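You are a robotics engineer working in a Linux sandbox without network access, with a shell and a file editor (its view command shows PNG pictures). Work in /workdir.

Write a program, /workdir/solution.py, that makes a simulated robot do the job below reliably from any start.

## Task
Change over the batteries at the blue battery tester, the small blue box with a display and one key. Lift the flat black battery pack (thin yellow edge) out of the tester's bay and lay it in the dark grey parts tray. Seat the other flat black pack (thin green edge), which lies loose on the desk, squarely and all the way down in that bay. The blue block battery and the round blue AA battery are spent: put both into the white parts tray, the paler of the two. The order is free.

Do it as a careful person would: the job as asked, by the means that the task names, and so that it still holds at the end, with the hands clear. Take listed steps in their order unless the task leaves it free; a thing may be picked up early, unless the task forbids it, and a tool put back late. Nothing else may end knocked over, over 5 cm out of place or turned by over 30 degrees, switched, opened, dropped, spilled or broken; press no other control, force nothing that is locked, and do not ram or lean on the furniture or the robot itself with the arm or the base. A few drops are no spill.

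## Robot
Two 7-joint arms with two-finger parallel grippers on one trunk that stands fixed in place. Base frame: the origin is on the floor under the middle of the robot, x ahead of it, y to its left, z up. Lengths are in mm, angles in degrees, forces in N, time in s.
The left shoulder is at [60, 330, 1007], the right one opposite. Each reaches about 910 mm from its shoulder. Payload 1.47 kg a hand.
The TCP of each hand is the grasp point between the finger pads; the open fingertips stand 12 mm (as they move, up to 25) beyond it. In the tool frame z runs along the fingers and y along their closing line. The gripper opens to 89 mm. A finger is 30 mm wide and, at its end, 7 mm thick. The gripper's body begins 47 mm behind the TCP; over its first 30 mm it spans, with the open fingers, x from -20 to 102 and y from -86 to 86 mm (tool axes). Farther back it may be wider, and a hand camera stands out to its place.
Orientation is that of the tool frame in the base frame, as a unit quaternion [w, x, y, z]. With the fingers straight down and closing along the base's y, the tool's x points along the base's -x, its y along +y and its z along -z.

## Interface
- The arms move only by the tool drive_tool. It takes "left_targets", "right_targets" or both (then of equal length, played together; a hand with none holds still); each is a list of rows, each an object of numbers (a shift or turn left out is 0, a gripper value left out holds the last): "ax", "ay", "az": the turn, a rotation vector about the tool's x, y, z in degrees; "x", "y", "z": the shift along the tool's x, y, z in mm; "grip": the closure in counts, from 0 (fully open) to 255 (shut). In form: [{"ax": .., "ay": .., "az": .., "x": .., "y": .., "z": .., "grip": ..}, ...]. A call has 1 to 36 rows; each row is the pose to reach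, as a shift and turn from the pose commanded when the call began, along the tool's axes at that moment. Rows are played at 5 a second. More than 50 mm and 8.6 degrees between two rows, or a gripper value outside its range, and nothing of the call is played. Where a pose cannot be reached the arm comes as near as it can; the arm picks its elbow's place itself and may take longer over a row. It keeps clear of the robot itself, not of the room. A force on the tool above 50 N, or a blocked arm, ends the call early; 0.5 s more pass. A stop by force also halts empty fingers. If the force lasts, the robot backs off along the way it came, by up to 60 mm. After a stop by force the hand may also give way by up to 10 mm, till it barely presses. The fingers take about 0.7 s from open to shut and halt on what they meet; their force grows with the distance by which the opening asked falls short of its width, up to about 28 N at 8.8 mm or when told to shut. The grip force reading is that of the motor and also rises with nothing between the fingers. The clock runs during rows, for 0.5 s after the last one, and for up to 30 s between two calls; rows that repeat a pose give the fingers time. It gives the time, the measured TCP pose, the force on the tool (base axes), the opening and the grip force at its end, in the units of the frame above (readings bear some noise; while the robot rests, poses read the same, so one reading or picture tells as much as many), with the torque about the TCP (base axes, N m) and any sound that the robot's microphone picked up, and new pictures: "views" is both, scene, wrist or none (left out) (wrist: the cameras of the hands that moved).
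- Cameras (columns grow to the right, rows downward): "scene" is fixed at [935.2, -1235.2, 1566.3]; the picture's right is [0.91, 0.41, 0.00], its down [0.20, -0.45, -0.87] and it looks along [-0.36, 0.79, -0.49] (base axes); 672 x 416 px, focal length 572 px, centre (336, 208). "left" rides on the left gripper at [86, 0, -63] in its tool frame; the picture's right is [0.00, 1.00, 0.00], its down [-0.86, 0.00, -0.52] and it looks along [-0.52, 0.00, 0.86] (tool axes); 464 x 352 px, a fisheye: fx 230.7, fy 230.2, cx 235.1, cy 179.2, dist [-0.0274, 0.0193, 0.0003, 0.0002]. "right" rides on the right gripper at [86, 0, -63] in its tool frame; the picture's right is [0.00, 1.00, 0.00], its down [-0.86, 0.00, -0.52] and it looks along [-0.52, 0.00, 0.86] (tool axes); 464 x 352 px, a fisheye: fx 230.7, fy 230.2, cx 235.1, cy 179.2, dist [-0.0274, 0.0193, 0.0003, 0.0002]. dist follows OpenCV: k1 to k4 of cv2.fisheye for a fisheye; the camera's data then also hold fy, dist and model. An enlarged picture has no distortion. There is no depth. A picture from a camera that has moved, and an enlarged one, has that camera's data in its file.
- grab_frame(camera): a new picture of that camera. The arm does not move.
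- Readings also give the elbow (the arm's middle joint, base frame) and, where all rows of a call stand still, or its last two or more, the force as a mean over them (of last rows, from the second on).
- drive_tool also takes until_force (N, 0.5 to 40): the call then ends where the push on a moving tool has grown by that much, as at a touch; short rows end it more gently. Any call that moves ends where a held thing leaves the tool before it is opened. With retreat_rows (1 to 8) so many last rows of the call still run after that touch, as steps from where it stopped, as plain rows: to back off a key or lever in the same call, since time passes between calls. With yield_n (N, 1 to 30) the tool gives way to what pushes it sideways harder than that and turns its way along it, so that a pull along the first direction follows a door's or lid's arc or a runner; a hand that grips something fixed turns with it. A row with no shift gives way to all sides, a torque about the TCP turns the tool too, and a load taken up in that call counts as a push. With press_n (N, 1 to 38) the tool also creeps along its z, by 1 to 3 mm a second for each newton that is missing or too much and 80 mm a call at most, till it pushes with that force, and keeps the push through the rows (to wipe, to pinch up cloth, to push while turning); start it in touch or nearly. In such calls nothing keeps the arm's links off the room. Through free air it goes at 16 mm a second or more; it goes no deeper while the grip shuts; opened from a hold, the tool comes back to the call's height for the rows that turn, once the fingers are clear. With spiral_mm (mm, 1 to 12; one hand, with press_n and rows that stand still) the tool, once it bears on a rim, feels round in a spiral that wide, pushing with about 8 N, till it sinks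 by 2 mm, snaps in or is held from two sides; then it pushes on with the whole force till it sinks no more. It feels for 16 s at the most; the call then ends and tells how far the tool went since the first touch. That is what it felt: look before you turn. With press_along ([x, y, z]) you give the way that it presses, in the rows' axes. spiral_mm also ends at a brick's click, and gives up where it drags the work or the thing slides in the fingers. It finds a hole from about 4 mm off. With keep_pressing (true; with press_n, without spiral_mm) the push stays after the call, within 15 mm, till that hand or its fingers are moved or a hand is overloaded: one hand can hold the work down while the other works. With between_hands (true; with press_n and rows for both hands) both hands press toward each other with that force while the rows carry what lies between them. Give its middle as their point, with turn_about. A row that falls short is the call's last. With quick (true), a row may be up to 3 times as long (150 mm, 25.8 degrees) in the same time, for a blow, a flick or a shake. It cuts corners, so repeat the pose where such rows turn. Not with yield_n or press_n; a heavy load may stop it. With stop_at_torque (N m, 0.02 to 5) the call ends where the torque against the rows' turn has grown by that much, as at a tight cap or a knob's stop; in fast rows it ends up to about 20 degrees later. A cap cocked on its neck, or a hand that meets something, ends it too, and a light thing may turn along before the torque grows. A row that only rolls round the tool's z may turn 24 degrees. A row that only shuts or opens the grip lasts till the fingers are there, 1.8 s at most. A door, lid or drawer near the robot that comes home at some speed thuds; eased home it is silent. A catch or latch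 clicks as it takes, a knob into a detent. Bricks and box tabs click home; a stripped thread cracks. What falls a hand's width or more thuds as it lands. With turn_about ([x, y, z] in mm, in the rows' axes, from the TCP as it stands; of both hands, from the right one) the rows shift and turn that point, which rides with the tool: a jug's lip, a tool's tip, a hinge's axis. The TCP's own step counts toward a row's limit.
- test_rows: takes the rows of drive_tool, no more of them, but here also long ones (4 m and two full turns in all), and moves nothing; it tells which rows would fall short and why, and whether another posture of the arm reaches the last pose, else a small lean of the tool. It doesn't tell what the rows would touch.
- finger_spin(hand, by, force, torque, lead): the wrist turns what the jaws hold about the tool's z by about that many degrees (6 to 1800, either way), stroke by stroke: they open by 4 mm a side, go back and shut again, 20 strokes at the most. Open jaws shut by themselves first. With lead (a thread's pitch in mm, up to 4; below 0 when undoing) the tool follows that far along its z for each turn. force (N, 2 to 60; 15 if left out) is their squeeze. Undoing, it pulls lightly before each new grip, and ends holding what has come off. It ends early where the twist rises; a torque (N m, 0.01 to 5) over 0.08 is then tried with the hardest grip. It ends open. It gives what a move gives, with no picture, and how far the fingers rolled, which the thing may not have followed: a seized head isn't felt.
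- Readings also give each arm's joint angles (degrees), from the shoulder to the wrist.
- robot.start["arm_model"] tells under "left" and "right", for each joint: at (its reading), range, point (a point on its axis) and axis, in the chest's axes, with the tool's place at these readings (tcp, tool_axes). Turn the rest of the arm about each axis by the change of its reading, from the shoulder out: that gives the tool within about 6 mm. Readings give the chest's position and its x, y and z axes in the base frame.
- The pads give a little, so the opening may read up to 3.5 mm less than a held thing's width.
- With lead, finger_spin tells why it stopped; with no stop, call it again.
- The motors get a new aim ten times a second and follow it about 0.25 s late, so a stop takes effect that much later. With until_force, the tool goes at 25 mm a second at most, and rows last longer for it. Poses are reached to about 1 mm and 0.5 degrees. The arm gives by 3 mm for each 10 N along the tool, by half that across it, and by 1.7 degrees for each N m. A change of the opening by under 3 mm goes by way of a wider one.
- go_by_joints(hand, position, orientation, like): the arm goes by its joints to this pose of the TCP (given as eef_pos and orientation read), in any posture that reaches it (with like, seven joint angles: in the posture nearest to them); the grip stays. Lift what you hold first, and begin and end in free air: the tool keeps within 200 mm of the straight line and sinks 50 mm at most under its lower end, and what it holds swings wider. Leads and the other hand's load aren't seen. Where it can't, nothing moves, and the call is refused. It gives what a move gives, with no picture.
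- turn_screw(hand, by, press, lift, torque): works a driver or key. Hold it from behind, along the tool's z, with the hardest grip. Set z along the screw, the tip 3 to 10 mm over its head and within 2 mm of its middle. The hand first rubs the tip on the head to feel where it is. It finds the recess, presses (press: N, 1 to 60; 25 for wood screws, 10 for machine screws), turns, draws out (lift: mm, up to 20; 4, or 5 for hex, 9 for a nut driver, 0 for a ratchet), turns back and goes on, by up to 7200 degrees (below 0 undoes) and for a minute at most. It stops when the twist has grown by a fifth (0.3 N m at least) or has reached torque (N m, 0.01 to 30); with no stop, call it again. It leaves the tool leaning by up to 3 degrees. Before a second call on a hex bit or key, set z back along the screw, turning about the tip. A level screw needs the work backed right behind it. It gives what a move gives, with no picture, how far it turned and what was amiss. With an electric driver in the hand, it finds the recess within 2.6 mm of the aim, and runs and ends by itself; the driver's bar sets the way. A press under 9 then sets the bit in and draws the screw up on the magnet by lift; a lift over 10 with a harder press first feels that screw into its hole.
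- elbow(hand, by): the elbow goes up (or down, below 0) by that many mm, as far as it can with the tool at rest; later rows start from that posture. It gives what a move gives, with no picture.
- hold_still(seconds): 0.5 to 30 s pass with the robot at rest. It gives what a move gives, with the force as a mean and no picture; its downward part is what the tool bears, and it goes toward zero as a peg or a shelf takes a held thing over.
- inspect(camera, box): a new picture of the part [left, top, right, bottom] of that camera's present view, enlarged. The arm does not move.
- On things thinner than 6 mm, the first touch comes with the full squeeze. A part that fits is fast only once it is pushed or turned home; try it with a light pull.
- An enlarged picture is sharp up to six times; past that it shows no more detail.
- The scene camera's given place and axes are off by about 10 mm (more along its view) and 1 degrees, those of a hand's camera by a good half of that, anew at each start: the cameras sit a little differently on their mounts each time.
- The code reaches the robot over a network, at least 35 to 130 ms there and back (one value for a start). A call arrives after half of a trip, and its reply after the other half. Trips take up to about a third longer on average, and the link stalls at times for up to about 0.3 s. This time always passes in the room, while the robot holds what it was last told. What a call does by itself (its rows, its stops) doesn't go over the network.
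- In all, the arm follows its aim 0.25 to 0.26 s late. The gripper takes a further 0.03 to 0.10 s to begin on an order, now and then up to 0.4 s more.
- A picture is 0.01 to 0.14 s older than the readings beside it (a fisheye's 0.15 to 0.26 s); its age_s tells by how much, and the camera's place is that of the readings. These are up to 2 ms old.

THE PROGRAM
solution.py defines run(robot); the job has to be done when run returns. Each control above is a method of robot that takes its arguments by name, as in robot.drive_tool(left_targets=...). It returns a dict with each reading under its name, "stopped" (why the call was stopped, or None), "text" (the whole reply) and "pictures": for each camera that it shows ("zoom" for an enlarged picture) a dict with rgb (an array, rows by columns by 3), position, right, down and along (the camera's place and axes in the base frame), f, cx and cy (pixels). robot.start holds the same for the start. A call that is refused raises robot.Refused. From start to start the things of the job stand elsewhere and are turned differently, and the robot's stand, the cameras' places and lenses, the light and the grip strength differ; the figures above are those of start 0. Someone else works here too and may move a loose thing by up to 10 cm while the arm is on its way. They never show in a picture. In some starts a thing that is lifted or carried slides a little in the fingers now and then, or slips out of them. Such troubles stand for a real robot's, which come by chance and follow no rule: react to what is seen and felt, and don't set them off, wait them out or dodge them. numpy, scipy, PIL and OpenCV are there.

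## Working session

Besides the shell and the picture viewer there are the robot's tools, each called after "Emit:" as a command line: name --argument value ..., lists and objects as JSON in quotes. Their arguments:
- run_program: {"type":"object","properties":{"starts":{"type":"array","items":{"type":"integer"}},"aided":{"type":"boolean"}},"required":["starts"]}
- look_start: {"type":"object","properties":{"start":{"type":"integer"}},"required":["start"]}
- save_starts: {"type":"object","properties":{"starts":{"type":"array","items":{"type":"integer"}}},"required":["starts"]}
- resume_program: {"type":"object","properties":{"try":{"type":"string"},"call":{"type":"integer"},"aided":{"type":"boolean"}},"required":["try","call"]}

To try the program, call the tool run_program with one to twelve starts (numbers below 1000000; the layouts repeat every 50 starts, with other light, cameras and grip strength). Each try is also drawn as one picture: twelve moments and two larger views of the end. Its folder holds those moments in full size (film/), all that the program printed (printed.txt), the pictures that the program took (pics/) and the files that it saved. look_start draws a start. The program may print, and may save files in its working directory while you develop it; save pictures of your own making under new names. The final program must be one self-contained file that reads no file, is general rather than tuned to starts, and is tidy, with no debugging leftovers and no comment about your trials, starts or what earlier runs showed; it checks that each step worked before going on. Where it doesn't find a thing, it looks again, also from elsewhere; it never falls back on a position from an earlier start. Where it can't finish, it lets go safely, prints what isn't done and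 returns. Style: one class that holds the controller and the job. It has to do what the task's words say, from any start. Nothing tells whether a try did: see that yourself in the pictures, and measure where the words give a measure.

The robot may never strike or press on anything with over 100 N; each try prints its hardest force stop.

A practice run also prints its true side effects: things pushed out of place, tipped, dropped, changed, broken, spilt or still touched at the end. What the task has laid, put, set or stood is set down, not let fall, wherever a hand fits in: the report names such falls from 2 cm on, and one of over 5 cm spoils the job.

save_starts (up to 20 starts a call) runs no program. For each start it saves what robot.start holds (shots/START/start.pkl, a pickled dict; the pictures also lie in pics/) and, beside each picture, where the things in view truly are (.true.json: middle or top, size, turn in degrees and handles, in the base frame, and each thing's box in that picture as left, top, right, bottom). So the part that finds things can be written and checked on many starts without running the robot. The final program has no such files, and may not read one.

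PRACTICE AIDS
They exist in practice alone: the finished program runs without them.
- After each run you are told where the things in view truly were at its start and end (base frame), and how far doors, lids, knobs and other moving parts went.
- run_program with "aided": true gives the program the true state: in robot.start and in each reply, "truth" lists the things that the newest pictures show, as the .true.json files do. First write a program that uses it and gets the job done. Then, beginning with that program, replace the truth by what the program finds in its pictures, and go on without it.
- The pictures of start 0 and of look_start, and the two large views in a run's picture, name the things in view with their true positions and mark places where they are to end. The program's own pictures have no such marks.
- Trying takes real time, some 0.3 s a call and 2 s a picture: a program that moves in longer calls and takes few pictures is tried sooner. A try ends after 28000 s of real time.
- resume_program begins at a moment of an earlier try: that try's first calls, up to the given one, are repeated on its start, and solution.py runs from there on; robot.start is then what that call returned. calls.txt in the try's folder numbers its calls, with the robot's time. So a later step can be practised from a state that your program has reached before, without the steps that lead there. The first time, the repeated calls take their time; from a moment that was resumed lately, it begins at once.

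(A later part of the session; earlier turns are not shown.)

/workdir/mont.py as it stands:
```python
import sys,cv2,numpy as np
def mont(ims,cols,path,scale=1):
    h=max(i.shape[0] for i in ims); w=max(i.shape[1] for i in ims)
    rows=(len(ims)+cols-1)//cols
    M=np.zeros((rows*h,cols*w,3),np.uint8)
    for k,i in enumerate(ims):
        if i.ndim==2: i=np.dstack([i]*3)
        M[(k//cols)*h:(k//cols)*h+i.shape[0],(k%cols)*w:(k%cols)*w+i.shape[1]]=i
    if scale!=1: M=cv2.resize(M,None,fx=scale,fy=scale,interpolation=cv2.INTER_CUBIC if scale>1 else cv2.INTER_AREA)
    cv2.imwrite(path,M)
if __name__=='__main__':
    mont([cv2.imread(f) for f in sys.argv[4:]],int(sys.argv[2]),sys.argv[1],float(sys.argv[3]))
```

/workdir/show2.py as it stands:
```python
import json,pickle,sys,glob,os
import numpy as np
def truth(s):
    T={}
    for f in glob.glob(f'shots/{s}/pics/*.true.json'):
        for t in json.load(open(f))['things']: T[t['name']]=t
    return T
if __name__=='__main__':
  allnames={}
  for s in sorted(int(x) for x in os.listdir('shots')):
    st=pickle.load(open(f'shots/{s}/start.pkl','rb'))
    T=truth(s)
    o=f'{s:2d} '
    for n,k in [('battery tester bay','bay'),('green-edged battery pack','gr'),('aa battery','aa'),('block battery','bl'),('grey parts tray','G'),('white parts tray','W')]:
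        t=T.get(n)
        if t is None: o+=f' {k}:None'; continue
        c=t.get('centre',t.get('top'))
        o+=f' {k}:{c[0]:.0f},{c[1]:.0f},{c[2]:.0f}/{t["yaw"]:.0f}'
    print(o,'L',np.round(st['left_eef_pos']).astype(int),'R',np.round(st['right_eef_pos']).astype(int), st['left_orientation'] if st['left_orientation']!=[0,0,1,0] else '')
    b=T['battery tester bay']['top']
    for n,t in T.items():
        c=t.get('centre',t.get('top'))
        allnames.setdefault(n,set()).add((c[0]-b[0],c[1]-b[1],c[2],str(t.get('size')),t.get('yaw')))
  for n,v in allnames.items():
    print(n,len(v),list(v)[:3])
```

View /workdir/v/a.png

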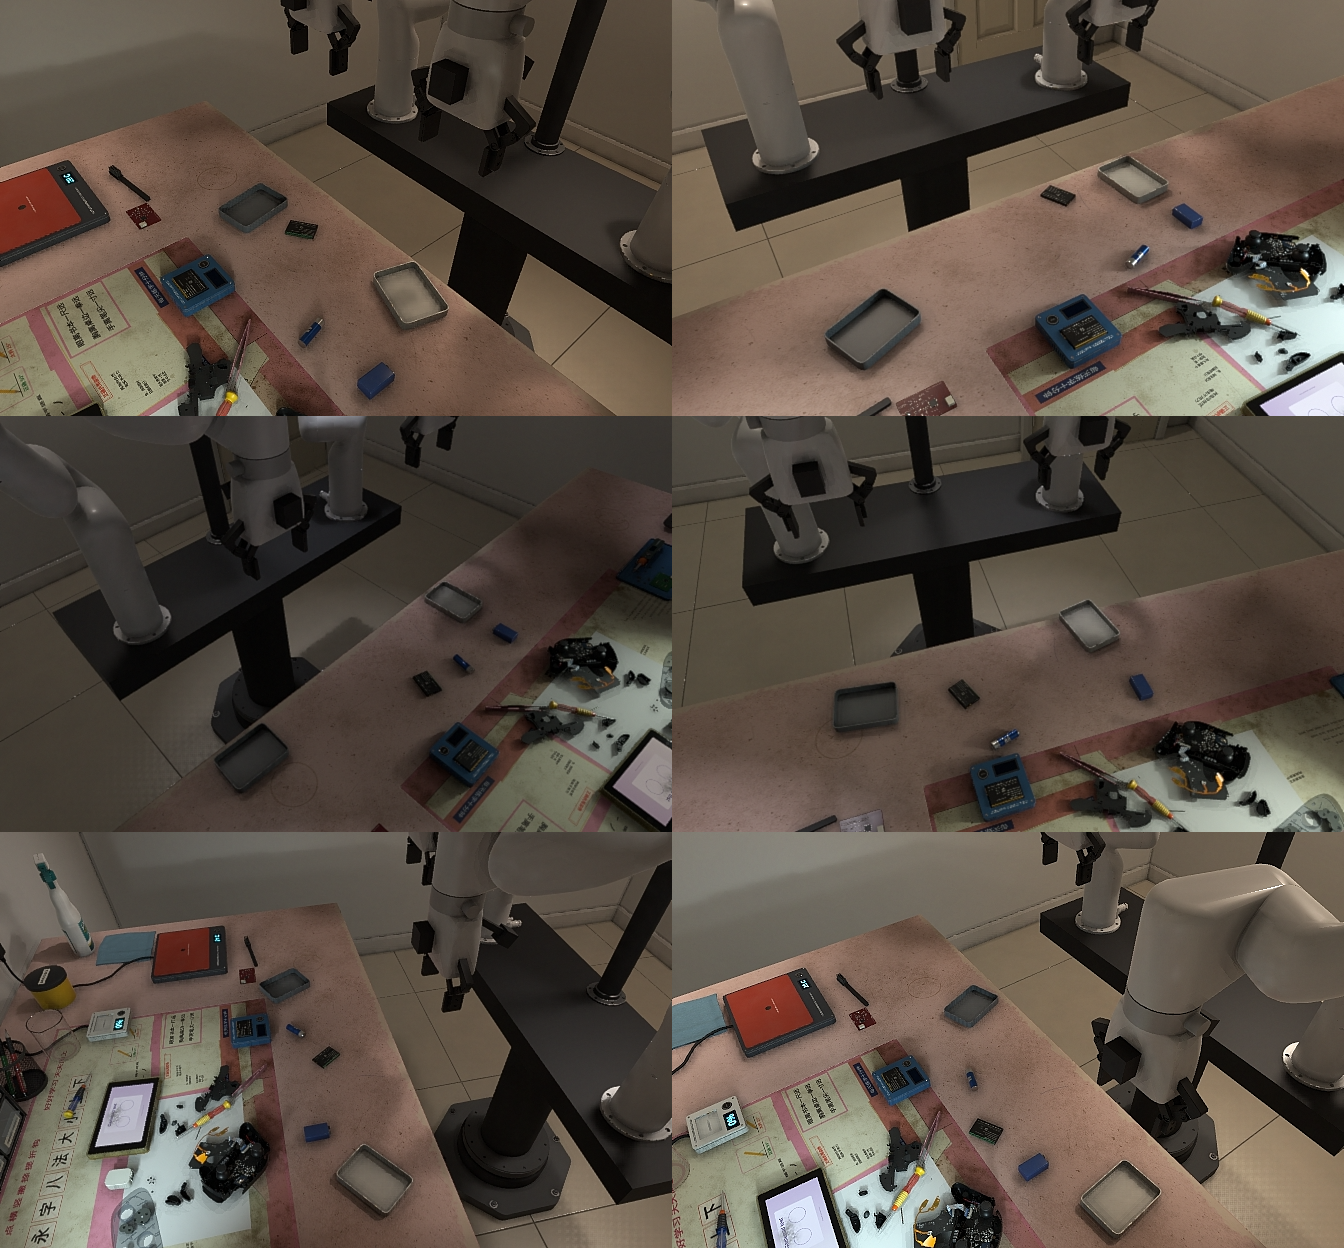

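View /workdir/v/b.png

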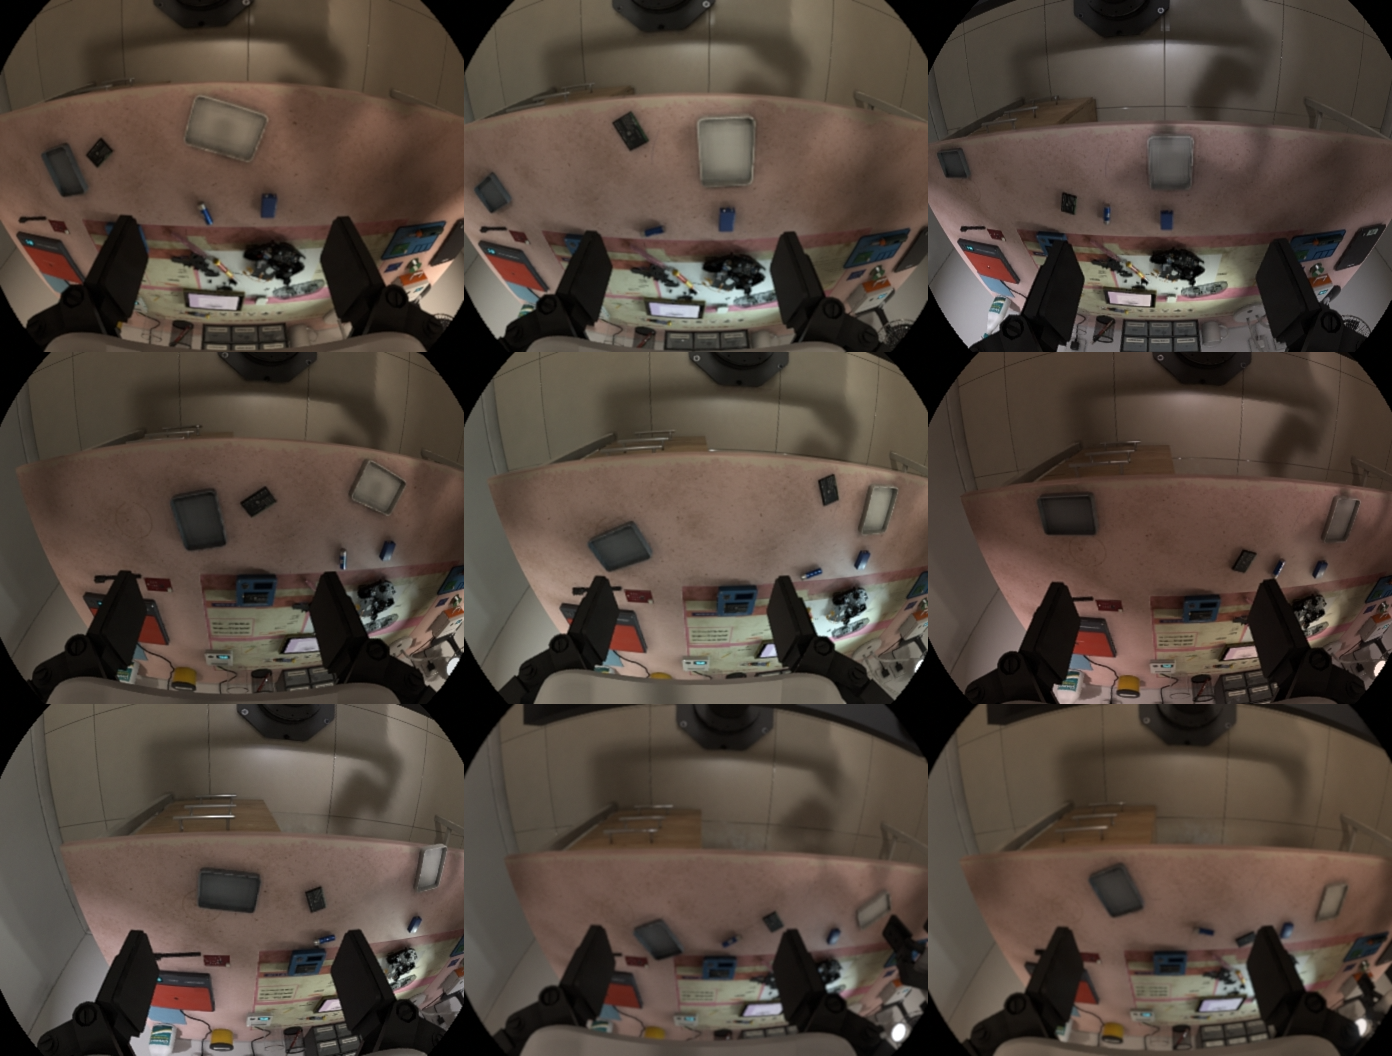

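```bash
cd /workdir; python3 -c "
import pickle,numpy as np
np.set_printoptions(suppress=True,linewidth=200,precision=1)
for s in [0,1,2,3,6,7,13,21,25,30,35,42,48]:
    st=pickle.load(open(f'shots/{s}/start.pkl','rb'))
    print(s,st['left_eef_pos'],st['left_joint angles'],st['right_eef_pos'],st['right_joint angles'])
    for h in ['left','right']:
        p=st['pictures'][h]
        print('    ',h,p['position']-np.array(st[h+'_eef_pos']),np.round(p['along'],4).tolist(),np.round(p['right'],4).tolist(),p['f'],p['fy'],p['cx'],p['cy'],p['dist'].tolist())
m=st['arm_model']['right']
P=np.array(m['point']);print(np.linalg.norm(P[3]-P[1]),np.linalg.norm(P[4]-P[3]),np.linalg.norm(np.array(m['tcp'])-P[5]))
"
```

```text
0 [368.6, 131.8, 1077.2] [61.2, -23.9, -22.7, 120.1, -9.1, 82.2, -138.5] [446.0, -672.8, 1027.0] [-27.5, 7.6, -15.2, 98.2, 2.0, 74.5, 136.9]
     left [-85.8   0.   62.8] [0.5171, -0.0013, -0.8559] [0.0014, 1.0, -0.0007] 230.7 230.2 235.1 179.2 [-0.0274, 0.0193, 0.0003, 0.0002]
     right [-86.4  -1.1  63.5] [0.5169, -0.0013, -0.856] [0.0014, 1.0, -0.0007] 230.7 230.2 235.1 179.2 [-0.0274, 0.0193, 0.0003, 0.0002]
1 [442.4, 135.9, 1024.9] [41.8, -9.8, -13.8, 117.7, -2.4, 71.9, -151.0] [437.5, -150.7, 1045.4] [83.2, -19.7, -49.7, 116.2, -15.3, 77.3, -141.3]
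     left [-86.5   0.   62.8] [0.5175, -0.0009, -0.8557] [0.0002, 1.0, -0.001] 230.7 230.2 235.1 179.2 [-0.0274, 0.0193, 0.0003, 0.0002]
     right [-86.1   0.8  63.3] [0.5177, -0.001, -0.8556] [0.0005, 1.0, -0.0009] 230.7 230.2 235.1 179.2 [-0.0274, 0.0193, 0.0003, 0.0002]
2 [439.5, 144.4, 1000.5] [39.9, -10.4, -12.9, 122.2, -2.5, 67.9, -151.9] [423.7, -186.3, 1024.3] [81.3, -28.3, -49.4, 123.9, -21.7, 76.4, -139.1]
     left [-86.1  -0.3  63.2] [0.5171, 0.0003, -0.856] [-0.0001, 1.0, 0.0002] 230.7 230.2 235.1 179.2 [-0.0274, 0.0193, 0.0003, 0.0002]
     right [-85.6   0.6  60.8] [0.5175, -0.0, -0.8557] [0.0002, 1.0, 0.0001] 230.7 230.2 235.1 179.2 [-0.0274, 0.0193, 0.0003, 0.0002]
3 [419.0, 196.2, 1086.1] [38.0, -19.1, -14.4, 116.0, -4.7, 82.6, -155.1] [422.8, -188.7, 1049.3] [82.3, -29.4, -48.6, 120.3, -21.9, 80.8, -138.6]
     left [-86.   -0.2  62.8] [0.5168, -0.0007, -0.8561] [0.001, 1.0, -0.0002] 230.7 230.2 235.1 179.2 [-0.0274, 0.0193, 0.0003, 0.0002]
     right [-86.9   0.9  63.3] [0.5179, -0.0014, -0.8554] [0.0017, 1.0, -0.0006] 230.7 230.2 235.1 179.2 [-0.0274, 0.0193, 0.0003, 0.0002]
6 [437.3, 151.6, 1025.2] [39.9, -12.1, -13.3, 119.8, -2.9, 72.0, -152.2] [351.2, -605.0, 1086.6] [-52.9, -15.2, 8.2, 112.9, 2.2, 82.2, 134.7]
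     left [-85.9   0.1  63.4] [0.5165, 0.0003, -0.8562] [-0.0, 1.0, 0.0003] 230.7 230.2 235.1 179.2 [-0.0274, 0.0193, 0.0003, 0.0002]
     right [-86.3  -0.8  63.4] [0.5169, 0.0001, -0.856] [-0.0001, 1.0, -0.0] 230.7 230.2 235.1 179.2 [-0.0274, 0.0193, 0.0003, 0.0002]
7 [465.9, 261.4, 1023.5] [84.5, -32.4, -60.6, 119.6, -28.4, 79.1, -145.9] [426.7, -179.5, 1011.1] [81.9, -26.4, -50.5, 124.9, -21.0, 73.7, -139.3]
     left [-86.3   0.1  63.1] [0.5183, -0.0011, -0.8552] [0.0013, 1.0, -0.0005] 230.7 230.2 235.1 179.2 [-0.0274, 0.0193, 0.0003, 0.0002]
     right [-85.7  -0.8  63.5] [0.5176, -0.0015, -0.8556] [0.0015, 1.0, -0.0008] 230.7 230.2 235.1 179.2 [-0.0274, 0.0193, 0.0003, 0.0002]
13 [591.9, 301.6, 998.7] [120.5, -34.7, -98.9, 96.2, -34.8, 79.8, -153.3] [374.2, -115.2, 1077.4] [47.7, -19.4, -11.0, 117.9, -3.7, 81.2, -142.1]
     left [-86.4  -0.1  63.1] [0.517, -0.0, -0.856] [0.0013, 1.0, 0.0008] 230.7 230.2 235.1 179.2 [-0.0274, 0.0193, 0.0003, 0.0002]
     right [-86.4   0.9  63.7] [0.516, 0.0001, -0.8566] [0.0019, 1.0, 0.0013] 230.7 230.2 235.1 179.2 [-0.0274, 0.0193, 0.0003, 0.0002]
21 [606.5, 273.2, 982.2] [-30.1, 19.0, 42.2, 95.5, -13.4, 70.6, -165.0] [420.6, -193.4, 1037.5] [80.7, -29.9, -48.2, 122.7, -22.2, 79.1, -139.0]
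     left [-85.8   0.1  63.1] [0.5173, -0.0007, -0.8559] [0.0001, 1.0, -0.0008] 230.7 230.2 235.1 179.2 [-0.0274, 0.0193, 0.0003, 0.0002]
     right [-86.7  -0.1  63.4] [0.5174, -0.0004, -0.8557] [0.0002, 1.0, -0.0004] 230.7 230.2 235.1 179.2 [-0.0274, 0.0193, 0.0003, 0.0002]
25 [428.6, 174.8, 1078.1] [39.1, -15.8, -13.9, 114.5, -3.8, 80.9, -153.7] [437.9, -282.3, 1017.8] [85.4, -46.0, -57.7, 124.7, -37.6, 85.5, -138.8]
     left [-85.9   0.3  62.8] [0.5177, -0.001, -0.8555] [-0.0008, 1.0, -0.0017] 230.7 230.2 235.1 179.2 [-0.0274, 0.0193, 0.0003, 0.0002]
     right [-86.1  -0.8  63.6] [0.5177, -0.0016, -0.8556] [-0.0003, 1.0, -0.002] 230.7 230.2 235.1 179.2 [-0.0274, 0.0193, 0.0003, 0.0002]
30 [454.0, 90.5, 1027.8] [28.7, -3.4, 2.5, 110.7, 0.2, 72.7, -148.8] [386.9, -253.7, 1067.8] [73.6, -42.2, -41.6, 125.1, -26.5, 89.1, -139.3]
     left [-86.4  -0.4  63.3] [0.5178, 0.0006, -0.8555] [0.0011, 1.0, 0.0013] 230.7 230.2 235.1 179.2 [-0.0274, 0.0193, 0.0003, 0.0002]
     right [-86.7   1.1  63.5] [0.5183, 0.0001, -0.8552] [0.0015, 1.0, 0.001] 230.7 230.2 235.1 179.2 [-0.0274, 0.0193, 0.0003, 0.0002]
35 [382.4, 84.7, 1075.1] [37.9, -14.4, -0.6, 114.2, -0.1, 80.2, -142.6] [478.9, -236.3, 1012.6] [91.4, -29.0, -66.1, 118.0, -27.1, 76.3, -144.8]
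     left [-86.4  -0.1  63.3] [0.517, 0.0004, -0.856] [-0.0019, 1.0, -0.0006] 230.7 230.2 235.1 179.2 [-0.0274, 0.0193, 0.0003, 0.0002]
     right [-86.7   0.6  63.5] [0.5169, -0.0001, -0.8561] [-0.0019, 1.0, -0.0012] 230.7 230.2 235.1 179.2 [-0.0274, 0.0193, 0.0003, 0.0002]
42 [454.3, 89.8, 1019.2] [28.6, -3.2, 2.7, 111.9, 0.2, 71.3, -148.8] [534.2, -324.2, 985.6] [97.5, -26.9, -85.0, 112.3, -28.3, 72.4, -157.7]
     left [-86.6  -0.1  63.1] [0.5169, -0.0002, -0.856] [-0.0003, 1.0, -0.0005] 230.7 230.2 235.1 179.2 [-0.0274, 0.0193, 0.0003, 0.0002]
     right [-85.7   0.7  63.1] [0.5178, -0.001, -0.8555] [0.0004, 1.0, -0.0008] 230.7 230.2 235.1 179.2 [-0.0274, 0.0193, 0.0003, 0.0002]
48 [440.4, 142.3, 1010.9] [40.1, -10.4, -12.8, 120.6, -2.4, 69.6, -151.7] [568.3, -309.7, 1023.4] [112.4, -38.5, -87.3, 98.2, -38.6, 85.2, -150.3]
     left [-86.4   0.2  63.1] [0.5172, 0.0012, -0.8559] [0.0002, 1.0, 0.0015] 230.7 230.2 235.1 179.2 [-0.0274, 0.0193, 0.0003, 0.0002]
     right [-85.2   0.1  63.4] [0.5183, 0.001, -0.8552] [0.0009, 1.0, 0.0017] 230.7 230.2 235.1 179.2 [-0.0274, 0.0193, 0.0003, 0.0002]
297.68730238288634 351.1628397196948 258.30154858227235
```

Emit:
look_start --start 8

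```text
clock: 0.0
left_eef_pos: [428.2, 175.8, 1070.5]
left_orientation: [0.0, 0.0, 1.0, 0.0]
left_wrist_force: [0.3, -0.8, 0.2]
left_ft_torque: [0.01, 0.01, -0.04]
left_gripper_width: 89.0
left_grasp_force: 0.1
left_joint angles: [39.1, -16.1, -14.1, 116.0, -3.9, 79.6, -153.7]
left_elbow: [45.6, 359.8, 1299.6]
right_eef_pos: [409.8, -215.2, 1051.2]
right_orientation: [0.0, 0.001, 1.0, 0.0]
right_wrist_force: [-0.1, 0.5, 0.4]
right_ft_torque: [-0.03, 0.0, 0.02]
right_gripper_width: 88.7
right_grasp_force: 0.1
right_joint angles: [78.7, -34.8, -46.0, 123.2, -24.4, 83.2, -138.5]
right_elbow: [66.2, -474.0, 1267.3]
chest position: [-0.2, -0.1, 1007.0]
chest axes: [[1.0, -0.0002, 0.0], [0.0002, 1.0, 0.0], [0.0, 0.0, 1.0]]
pictures: runs/004_start8/pics/000_scene.png, runs/004_start8/pics/000_right.png, runs/004_start8/pics/000_left.png
```

```bash
cd /workdir
cat > lib0.py <<'E'
import numpy as np, cv2, pickle, time
from scipy.spatial.transform import Rotation as Rot
def qR(q): return Rot.from_quat([q[1],q[2],q[3],q[0]]).as_matrix()
def Rq(R):
    q=Rot.from_matrix(R).as_quat(); return [float(q[3]),float(q[0]),float(q[1]),float(q[2])]
def ori(yaw,lean=0,side=0):
    R=np.diag([1.,-1,-1])
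    return Rot.from_euler('z',yaw,degrees=True).as_matrix()@Rot.from_euler('y',-lean,degrees=True).as_matrix()@Rot.from_euler('x',side,degrees=True).as_matrix()@R
class X:
    def __init__(s,robot):
        s.r=robot; s.last=robot.start; s.log=[]; s.T={}
        s.note(robot.start,'start')
    def note(s,o,tag=''):
        if 'left_eef_pos' in o: s.last=o
        for t in o.get('truth',[]) or []: s.T[t['name']]=t
        s.log.append((tag,o)); return o
    def pose(s,h): return np.array(s.last[h+'_eef_pos']),qR(s.last[h+'_orientation'])
    def say(s,h,tag=''):
        o=s.last; print(tag,o['clock'],o[h+'_eef_pos'],o[h+'_orientation'],'F',o[h+'_wrist_force'],'T',o[h+'_ft_torque'],'w',o[h+'_gripper_width'],o[h+'_grasp_force'],'j',o[h+'_joint angles'],o['stopped'])
    def move(s,h,p,R=None,grip=None,step=40,hold=0,**kw):
        p0,R0=s.pose(h)
        if R is None: R=R0
        d=R0.T@(np.array(p)-p0); a=Rot.from_matrix(R0.T@R).as_rotvec(degrees=True)
        n=int(max(1,np.ceil(np.linalg.norm(d)/step),np.ceil(np.linalg.norm(a)/8)))
        rows=[]
        for i in list(range(1,n+1))+[n]*hold:
            k=i/n; r=dict(zip(['x','y','z','ax','ay','az'],map(float,np.r_[d*k,a*k])))
            if grip is not None: r['grip']=grip
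            rows.append(r)
        o=s.note(s.r.drive_tool(**{h+'_targets':rows},**kw),'move'); s.say(h,'move'); return o
    def grip(s,h,g,n=1):
        o=s.note(s.r.drive_tool(**{h+'_targets':[{'grip':g}]*n}),'grip'); s.say(h,'grip'); return o
    def go(s,h,p,R,like=None):
        kw={} if like is None else {'like':like}
        o=s.note(s.r.go_by_joints(hand=h,position=[float(v) for v in p],orientation=Rq(R),**kw),'go'); s.say(h,'go'); return o
    def grab(s,c): return s.note(s.r.grab_frame(camera=c),'grab')['pictures'][c]
    def zoom(s,c,box): return s.note(s.r.inspect(camera=c,box=[int(b) for b in box]),'zoom')['pictures']['zoom']
    def save(s): pickle.dump(s.log,open('log.pkl','wb'))
def proj(c,P):
    d=np.asarray(P,float)-c['position']
    x,y,z=d@c['right'],d@c['down'],d@c['along']
    if c.get('model')=='fisheye':
        r=np.hypot(x,y)+1e-9; t=np.arctan2(r,z); k=c['dist']
        td=t*(1+k[0]*t**2+k[1]*t**4+k[2]*t**6+k[3]*t**8)
        return np.stack([c['cx']+c['f']*td*x/r,c['cy']+c['fy']*td*y/r],-1)
    return np.stack([c['cx']+c['f']*x/z,c['cy']+c.get('fy',c['f'])*y/z],-1)
E
cat > e1.py <<'E'
def run(robot):
    x=X(robot); h='right'
    print([k for k in dir(robot) if not k.startswith('_')])
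    b=np.array(x.T['battery tester bay']['top'])
    x.go(h,[480,-200,1000],ori(0,10))
    for off,R in [([-60,0,130],ori(0,15)),([-20,0,40],ori(0,20)),([-100,0,60],ori(0,60)),([-30,-80,60],ori(0,30,25))]:
        x.move(h,b+off,R)
        c=x.grab(h); u=proj(c,b)
        print(x.log[-1][1]['text'])
        z=x.zoom(h,[u[0]-80,u[1]-70,u[0]+80,u[1]+70])
        print(x.log[-1][1]['text'],{k:(v if k!='rgb' else v.shape) for k,v in z.items()})
    for n in ['green-edged battery pack','aa battery','block battery','grey parts tray']:
        t=x.T[n]; p=np.array(t.get('centre',t.get('top')))
        x.move(h,x.pose(h)[0]+[0,0,40])
        x.move(h,p+[-60,0,90],ori(0,25))
        c=x.grab(h); u=proj(c,p)
        z=x.zoom(h,[u[0]-60,u[1]-60,u[0]+60,u[1]+60])
    x.save()
E
cat lib0.py e1.py > solution.py
```

```text
(no output)
```

Emit:
run_program --starts '[1]' --aided true

```text
start 1: the program ran to its end; ended at 23 s after 29 calls; force stops 1, the hardest at 50 N; side effects: none; picture: runs/005_start1/film.png
truly, at the start (base frame, mm): yellow-edged battery pack middle [732.0, -100.0, 767.0], turned -90.0 degrees; grey parts tray top [547.0, -208.0, 751.0], turned 10.0 degrees; green-edged battery pack middle [512.0, -106.0, 753.0], turned -54.0 degrees; battery tester bay top [732.0, -100.0, 764.0], turned -90.0 degrees; block battery middle [616.0, 200.0, 759.0], turned -90.0 degrees; white parts tray top [473.0, 123.0, 751.0], turned -107.0 degrees; aa battery middle [636.0, 84.0, 757.0], turned 17.0 degrees; parts tray middle [473.0, 123.0, 758.0], turned -107.0 degrees; parts tray middle [547.0, -208.0, 758.0], turned 10.0 degrees; test key middle [695.0, -124.0, 768.0], slid to -0.0 (shut 0.0, open 2.0); thumb stick middle [726.0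, 226.0, 781.0], turned to 0.0 degrees (shut 0.0, open 20.0); pair of tweezers middle [732.0, 51.0, 755.0], turned -134.0 degrees; tweezer leg middle [728.0, 38.0, 755.0], turned to -0.0 degrees (shut 0.0, open 4.0); battery tester middle [720.0, -100.0, 759.0], turned -90.0 degrees; opened gamepad middle [766.0, 232.0, 764.0], turned -90.0 degrees; swivel cap middle [779.0, 99.0, 758.0], turned to -0.0 degrees (shut 0.0, open 360.0)
truly, at the end (base frame, mm): yellow-edged battery pack middle [732.0, -100.0, 767.0], turned -90.0 degrees; grey parts tray top [547.0, -208.0, 751.0], turned 10.0 degrees; green-edged battery pack middle [512.0, -106.0, 753.0], turned -54.0 degrees; battery tester bay top [732.0, -100.0, 764.0], turned -90.0 degrees; block battery middle [616.0, 200.0, 759.0], turned -90.0 degrees; white parts tray top [473.0, 123.0, 751.0], turned -107.0 degrees; aa battery middle [636.0, 84.0, 757.0], turned 17.0 degrees; parts tray middle [547.0, -208.0, 758.0], turned 10.0 degrees; test key middle [695.0, -124.0, 768.0], slid to -0.0 (shut 0.0, open 2.0); red circuit board middle [715.0, -320.0, 753.0], turned -90.0 degrees; battery tester middle [720.0, -100.0, 759.0], turned -90.0 degrees; parts tray middle [473.0, 123.0, 758.0], turned -107.0 degrees; antistatic brush middle [698.0, -424.0, 758.0], turned -82.0 degrees; pair of tweezers middle [732.0, 51.0, 755.0], turned -134.0 degrees; tweezer leg middle [728.0, 38.0, 755.0], turned to -0.0 degrees (shut 0.0, open 4.0); thumb stick middle [726.0, 226.0, 781.0], turned to 0.0 degrees (shut 0.0, open 20.0)
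truly, parts that move: test key slides from 0 (shut) to 2 (open) mm: -0 at the start, -0 to -0 on the way, -0 at the end; thumb stick turns from 0 (shut) to 20 (open) degrees: 0 at the start, 0 to 0 on the way, 0 at the end; tweezer leg turns from 0 (shut) to 4 (open) degrees: -0 at the start, -0 to -0 on the way, -0 at the end; swivel cap turns from 0 (shut) to 360 (open) degrees: -0 at the start, -0 to -0 on the way, -0 at the end
, 'cy': 153.2, 'age_s': 0.25, 'rgb': (464, 464, 3)}
move 9.0 [631.9, -101.0, 823.0] [-0.004, 0.866, 0.002, 0.5] F [0.4, 0.4, -0.4] T [0.0, 0.0, 0.02] w 88.9 0.1 j [0.4, 29.6, 27.4, 120.7, -134.3, 39.8, 142.2] None
taken
2.61 times; it has an f, cx and cy of its own {'position': array([ 620.4, -100.9,  929.3]), 'right': array([ 0.0056, -1.    , -0.0025]), 'down': array([-0.8758, -0.0037, -0.4827]), 'along': array([ 0.4827,  0.0049, -0.8758]), 'f': 601.7, 'cx': 232.2, 'cy': 296.7, 'age_s': 0.226, 'rgb': (464, 464, 3)}
move 10.7 [701.3, -179.7, 823.1] [-0.205, 0.944, 0.054, 0.254] F [0.0, 0.2, 0.0] T [-0.02, 0.03, 0.03] w 88.9 0.2 j [4.4, 50.6, -7.3, 73.7, -126.1, -37.5, 135.8] None
taken
2.46 times; it has an f, cx and cy of its own {'position': array([ 746.9, -206.3,  916.4]), 'right': array([ 0.2067, -0.9102, -0.3588]), 'down': array([-0.9768, -0.2126, -0.0231]), 'along': array([-0.0553,  0.3554, -0.9331]), 'f': 567.4, 'cx': 404.9, 'cy': 248.3, 'age_s': 0.232, 'rgb': (464, 464, 3)}
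move 12.5 [700.5, -179.6, 864.1] [-0.206, 0.944, 0.055, 0.254] F [-0.6, 0.2, 0.4] T [-0.02, 0.0, -0.02] w 88.9 0.1 j [7.3, 47.8, -11.6, 71.5, -127.6, -42.2, 140.7] None
move 15.3 [453.5, -108.5, 845.5] [-0.002, 0.977, 0.001, 0.215] F [-0.1, 0.0, -1.0] T [-0.02, -0.01, 0.0] w 88.9 0.0 j [93.9, 34.3, -74.5, 120.8, -136.6, -31.7, 175.0] None
move 17.1 [453.0, -107.8, 881.8] [-0.002, 0.977, 0.001, 0.215] F [-0.5, 0.0, -0.2] T [-0.01, 0.0, 0.0] w 88.9 0.0 j [99.5, 37.9, -84.5, 119.0, -133.4, -39.6, 172.1] None
move 18.3 [506.6, -28.2, 865.4] [0.0, 0.976, 0.0, 0.216] F [1.1, -0.1, -0.7] T [-0.01, 0.01, 0.02] w 88.9 0.0 j [87.3, 58.9, -80.7, 97.0, -118.3, -53.6, 175.1] None
move 19.3 [505.1, -29.5, 907.2] [-0.001, 0.976, 0.0, 0.216] F [-0.3, 0.3, 0.3] T [-0.01, -0.01, 0.02] w 88.9 0.0 j [88.1, 59.3, -86.8, 94.5, -118.2, -60.0, 175.1] None
move 20.2 [510.6, 0.3, 899.4] [0.0, 0.976, 0.001, 0.216] F [-0.3, 0.6, 0.7] T [-0.03, -0.02, -0.04] w 88.9 0.1 j [85.7, 74.5, -97.0, 88.3, -103.4, -72.3, 175.2] None
move 21.4 [511.8, 1.2, 929.9] [-0.003, 0.976, 0.001, 0.217] F [0.2, -0.2, -0.9] T [-0.04, -0.03, 0.0] w 88.9 0.1 j [83.2, 78.1, -104.7, 85.2, -98.5, -80.4, 174.9] stopped in row 1 (left hand): the force on the tool passed its limit at 50 N (the readings are from after the stop); the commanded pose is now the measured one
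move 23.2 [487.1, -209.3, 842.4] [0.002, 0.976, -0.001, 0.218] F [0.1, -0.6, 0.5] T [0.01, 0.03, -0.03] w 88.9 0.1 j [83.3, 76.2, -98.3, 132.7, -85.7, -70.7, 126.1] None
```

```bash
cd /workdir; ls runs/005_start1 runs/005_start1/pics; head -c 2500 runs/005_start1/printed.txt; cd runs/005_start1/pics; python3 ../../../mont.py ../../../v/a.png 4 1 $(ls *zoom*.png)
```

```text
runs/005_start1:
calls.txt
film
film.png
log.pkl
pics
printed.txt
solution.py

runs/005_start1/pics:
000_left.json
000_left.png
000_right.json
000_right.png
000_scene.json
000_scene.png
004_right.json
004_right.png
005_zoom.json
005_zoom.png
007_right.json
007_right.png
008_zoom.json
008_zoom.png
010_right.json
010_right.png
011_zoom.json
011_zoom.png
014_right.json
014_right.png
015_zoom.json
015_zoom.png
018_right.json
018_right.png
019_zoom.json
019_zoom.png
023_right.json
023_right.png
024_zoom.json
024_zoom.png
027_right.json
027_right.png
028_zoom.json
028_zoom.png
032_right.json
032_right.png
033_zoom.json
033_zoom.png
['Refused', 'start']
go 3.5 [480.4, -200.1, 999.9] [0.0, 0.996, 0.001, 0.088] F [1.1, -0.1, 0.4] T [-0.02, -0.01, -0.02] w 88.9 0.1 j [-42.4, -25.2, 53.9, 128.0, 21.5, 58.9, 0.7] None
move 5.6 [669.5, -99.3, 894.1] [0.001, 0.992, -0.001, 0.127] F [-0.1, 0.4, 1.3] T [-0.02, 0.02, 0.02] w 88.9 0.1 j [-16.2, 41.0, 50.7, 90.5, -46.1, 54.8, 48.6] None
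taken
2.42 times; it has an f, cx and cy of its own {'position': array([736.4, -98.6, 976.1]), 'right': array([-0.0015, -1.    ,  0.0018]), 'down': array([-0.9588,  0.0019,  0.2842]), 'along': array([-0.2842, -0.0014, -0.9588]), 'f': 558.8, 'cx': 229.0, 'cy': 414.3, 'age_s': 0.223, 'rgb': (464, 464, 3)}
move 7.1 [713.7, -100.6, 805.6] [0.0, 0.984, -0.002, 0.176] F [1.1, 0.0, -0.7] T [-0.03, 0.02, 0.01] w 88.9 0.0 j [-9.3, 51.0, 40.1, 86.3, -56.7, 42.6, 54.3] None
taken
2.59 times; it has an f, cx and cy of its own {'position': array([ 772.8, -100.5,  895.1]), 'right': array([-2.8e-03, -1.0e+00,  5.0e-04]), 'down': array([-0.9824,  0.0028,  0.187 ]), 'along': array([-1.870e-01, -1.000e-04, -9.824e-01]), 'f': 597.8, 'cx': 235.4, 'cy': 153.2, 'age_s': 0.25, 'rgb': (464, 464, 3)}
move 9.0 [631.9, -101.0, 823.0] [-0.004, 0.866, 0.002, 0.5] F [0.4, 0.4, -0.4] T [0.0, 0.0, 0.02] w 88.9 0.1 j [0.4, 29.6, 27.4, 120.7, -134.3, 39.8, 142.2] None
taken
2.61 times; it has an f, cx and cy of its own {'position': array([ 620.4, -100.9,  929.3]), 'right': array([ 0.0056, -1.    , -0.0025]), 'down': array([-0.8758, -0.0037, -0.4827]), 'along': array([ 0.4827,  0.0049, -0.8758]), 'f': 601.7, 'cx': 232.2, 'cy': 296.7, 'age_s': 0.226, 'rgb': (464, 464, 3)}
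move 10.7 [701.3, -179.7, 823.1] [-0.205, 0.944, 0.054, 0.254] F [0.0, 0.2, 0.0] T [-0.02, 0.03, 0.03] w 88.9 0.2 j [4.4, 50.6, -7.3, 73.7, -126.1, -37.5, 135.8] None
taken
2.46 times; it has an f, cx and cy of its own {'position': array([ 746.9, -206.3,  916.4]), 'right': array([ 0.2067, -0.9102, -0.3588]), 'down': array([-0.9768, -0.2126, -0.0231]), 'along': array([-0.0553,  0.3554, -0.9331]), 'f': 567.4, 'cx': 404.9, 'cy': 248.3, 'age_s': 0.232, 'rgb': (464, 464, 3)}
move 12.5 [700.5, -179.6, 864.1] [-0.206, 0.944, 0.055, 0.254] F [-0.6, 0.2, 0.4] T [-0.02, 0.0, -0.02] w 88.9 0.1 j [7.3, 47.8, -11.6, 71.5, -127.6, -42.2, 140.7] None
move 15.3 [453.5, -108.5, 845.5] [-0.002, 0.977, 0.001, 0.215] F [-0.1, 0.0, -1.0] T [-0.02, -0.01, 0.0] w 88.9 0.0 j [93.9, 34.3, -74.5, 120.8, -136.6, -31.7, 175.0] None
move 17.1 [453.0, -107.8, 881.8] [-0.002, 0.977, 0.001, 0.215] F [-0.5, 0.0, -
```

View /workdir/v/a.png

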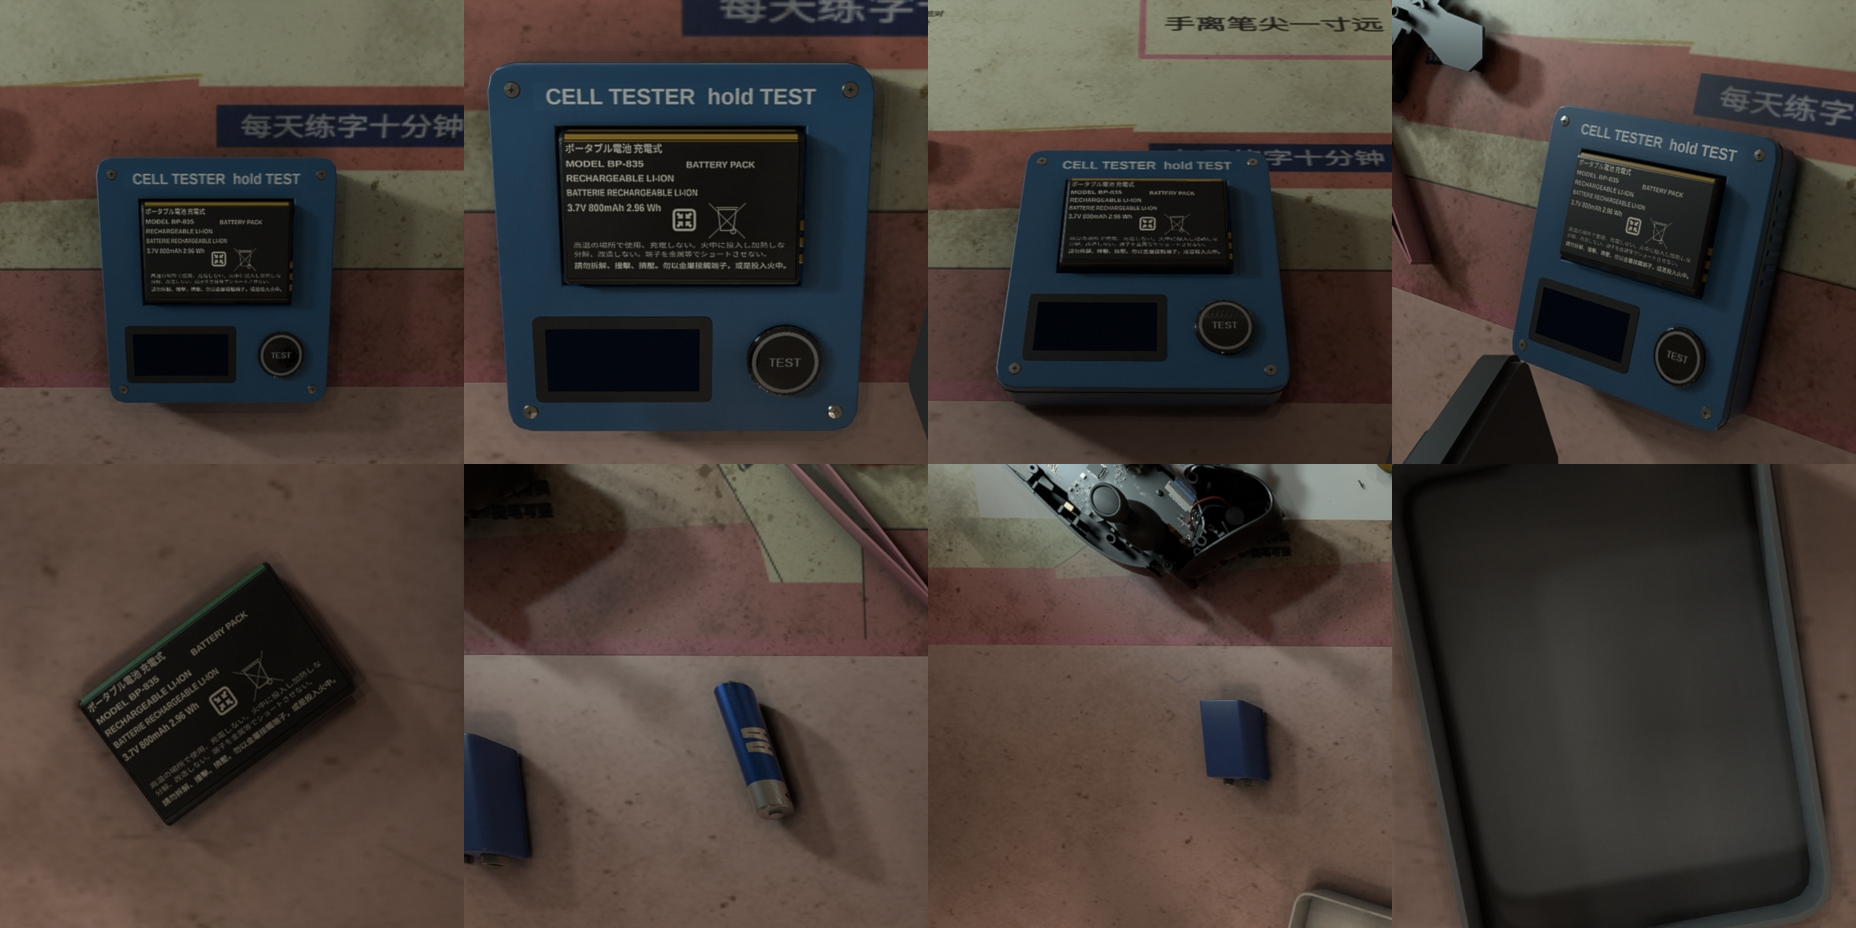

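View /workdir/runs/005_start1/film.png

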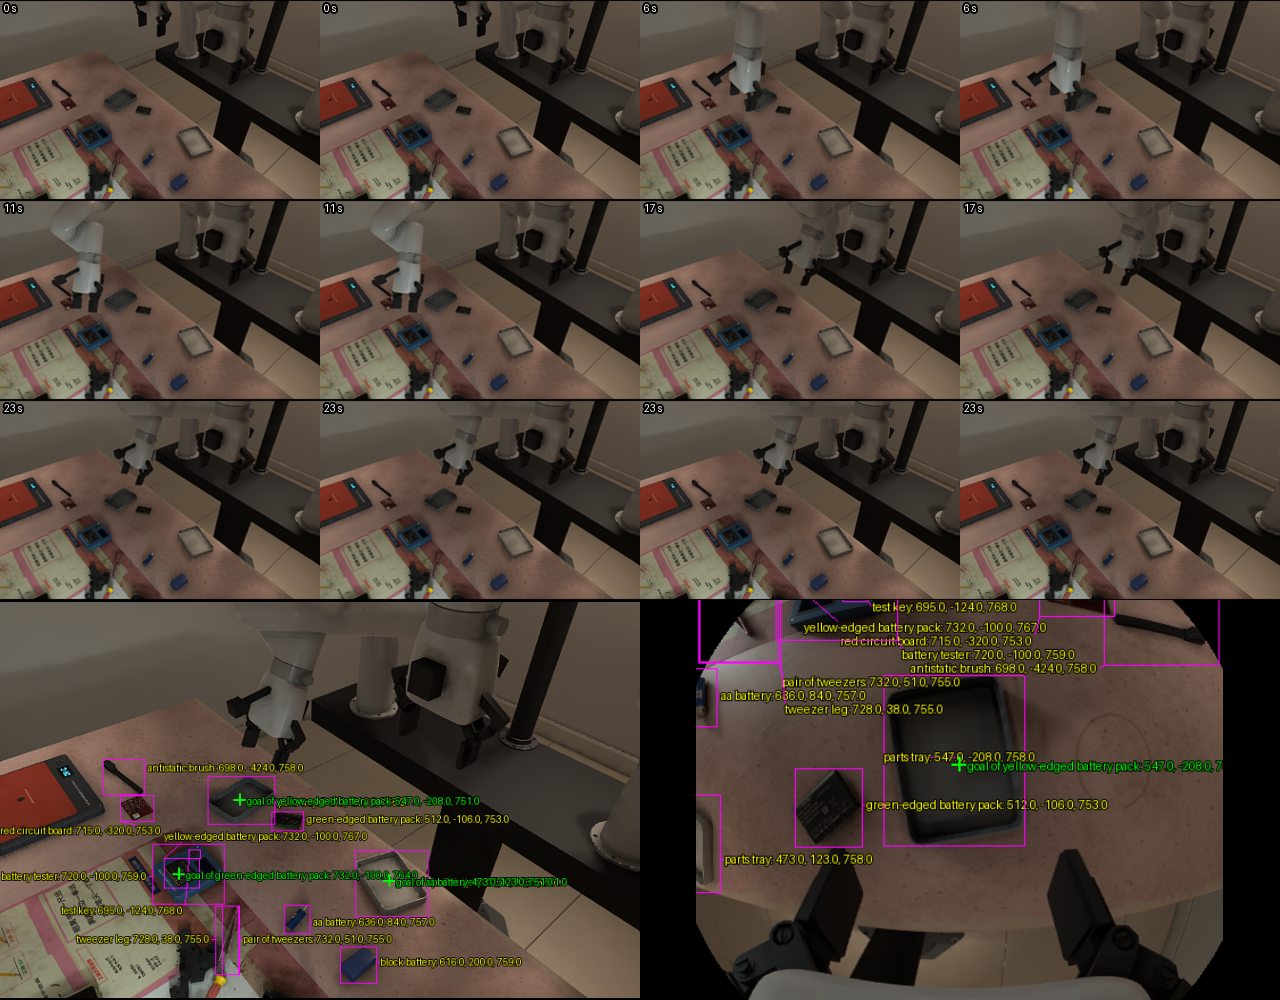

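```bash
cd /workdir; cat >> lib0.py <<'E'
class Arm:
    def __init__(s,start,h):
        m=start['arm_model'][h]; C=np.array(start['chest axes']).T; c=np.array(start['chest position'])
        s.at=np.radians(m['at']); s.lim=np.radians(m['range'])
        s.pt=np.array(m['point'])@C.T+c; s.ax=np.array(m['axis'])@C.T; s.ax/=np.linalg.norm(s.ax,axis=1)[:,None]
        s.tcp=C@np.array(m['tcp'])+c; s.R=C@np.array(m['tool_axes']).T
        s.sg=np.sign(s.ax[0][2])
    def fk(s,q):
        R=np.eye(3); t=np.zeros(3); P=[];A=[]
        Rs=Rot.from_rotvec(s.ax*(q-s.at)[:,None]).as_matrix()
        for i in range(7):
            P.append(R@s.pt[i]+t); A.append(R@s.ax[i])
            t=t+R@(s.pt[i]-Rs[i]@s.pt[i]); R=R@Rs[i]
        p=R@s.tcp+t; A=np.array(A)
        return p,R@s.R,np.vstack([np.cross(A,p-np.array(P)).T,200*A.T])
    def ik(s,p,R):
        d=p-s.pt[0]; az=np.arctan2(d[1],d[0]); yaw=np.arctan2(R[1,0],R[0,0])
        q=np.array([s.sg*az,.6,0,1.6,0,1.,-s.sg*((yaw-az+np.pi)%(2*np.pi)-np.pi)])
        for i in range(60):
            p0,R0,J=s.fk(q); e=np.r_[p-p0,200*Rot.from_matrix(R@R0.T).as_rotvec()]
            Ji=J.T@np.linalg.inv(J@J.T+4*np.eye(6))
            pull=-0.3*q*np.array([0,0,1,0,.3,0,0]) if i<50 else 0*q
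            dq=Ji@e+(np.eye(7)-Ji@J)@pull
            q=q+dq*min(1,.3/max(np.abs(dq).max(),1e-9))
        return np.degrees(q),np.linalg.norm(e)
def tip(w): return 12+np.sqrt(55**2-(w/2-9.035)**2)-42.04
E
cat > t.py <<'E'
from lib0 import *
np.set_printoptions(suppress=True,linewidth=200,precision=1)
st=pickle.load(open('shots/1/start.pkl','rb'))
A=Arm(st,'right')
for b in [(732,-150),(732,-50),(782,-150),(782,-50),(832,-150),(832,-50)]:
    for l in range(0,45):
        R=ori(0,l); p=np.array([*b,768.3])-R@[-15 if l else 0,0,22]
        q,e=A.ik(p,R)
        if e<.5 and q[3]>46: print(b,l,q,e);break
for b in [(450,-230),(550,-230),(600,-100)]:
  for y in [0,45,90,135,170]:
    R=ori(y,33); p=np.array([*b,755])-R@[-15,0,22]
    print(b,y,*A.ik(p,R))
A=Arm(st,'left')
print(A.ik(np.array([500,200,900.]),ori(0,10)))
E
python3 t.py
```

```text
(732, -150) 0 [15.  58.5  0.  57.1  0.  64.4 15. ] 2.912529758112761e-13
(732, -50) 8 [23.5 63.9 -0.8 49.1 -2.8 59.7 24.4] 8.194419577940039e-13
(782, -150) 11 [14.9 65.3 -0.8 47.5 -2.5 56.6 15.8] 5.319312699419379e-13
(782, -50) 19 [23.7 66.7 -2.4 47.5 -6.9 48.5 26.9] 4.634649762572626e-13
(832, -150) 23 [15.1 67.7 -2.1 47.6 -5.6 42.6 18.1] 6.728286791151787e-13
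(832, -50) 32 [ 24.2  70.7  -5.3  46.1 -13.1  34.4  32.6] 4.4942481181757945e-13
(450, -230) 0 [ 32.8  12.3  -4.3 163.   31.3 -28.5  -3.1] 6.333030978897916e-13
(450, -230) 45 [  15.     5.4   -0.2  149.6  104.9   16.5 -131.5] 4.269452791096233e-13
(450, -230) 90 [  -1.2   11.1    3.1  141.1   54.8   41.  -134.7] 2.6319491525818303e-13
(450, -230) 135 [  -0.2   21.9    2.9  122.8   26.    61.4 -150.2] 5.283540580333989e-13
(450, -230) 170 [   7.6   27.9    1.3  112.1   10.1   71.8 -166.9] 1.5788665837835774e-13
(550, -230) 0 [ 30.2  21.4 -10.4 145.2  24.8 -18.9  -4.2] 5.334408738897097e-13
(550, -230) 45 [   6.6   18.2    4.9  132.8   87.    16.2 -116.9] 8.229909165088506e-13
(550, -230) 90 [  -5.3   24.9    6.5  120.7   46.1   44.4 -126. ] 4.832773039351361e-13
(550, -230) 135 [  -1.7   37.3    3.9   97.5   22.4   70.5 -145.4] 4.0786484099410664e-13
(550, -230) 170 [   6.    44.9    1.5   83.     8.3   84.  -165.8] 3.7228533935132094e-13
(600, -100) 0 [ 58.8  34.6 -33.2 126.5   1.2  -4.5  33.8] 3.571028333257542e-13
(600, -100) 45 [-11.6  34.3  32.  126.7  -3.   -5.1 -30.7] 4.879669326896982e-13
(600, -100) 90 [   6.5   34.4    9.4  106.8   44.6   39.7 -111.3] 3.7956526086972633e-13
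(600, -100) 135 [   9.2   49.6    5.5   76.9   24.5   73.6 -132.8] 2.4790664242973284e-13
(600, -100) 170 [  15.7   66.2    2.9   45.    12.    98.4 -153.8] 1.4616692099556205e-13
(array([ 17.3,  -3.1,   0.1, 135.1,  -4.8,  38.5,  20.9]), np.float64(1.1186702206368555e-13))
```

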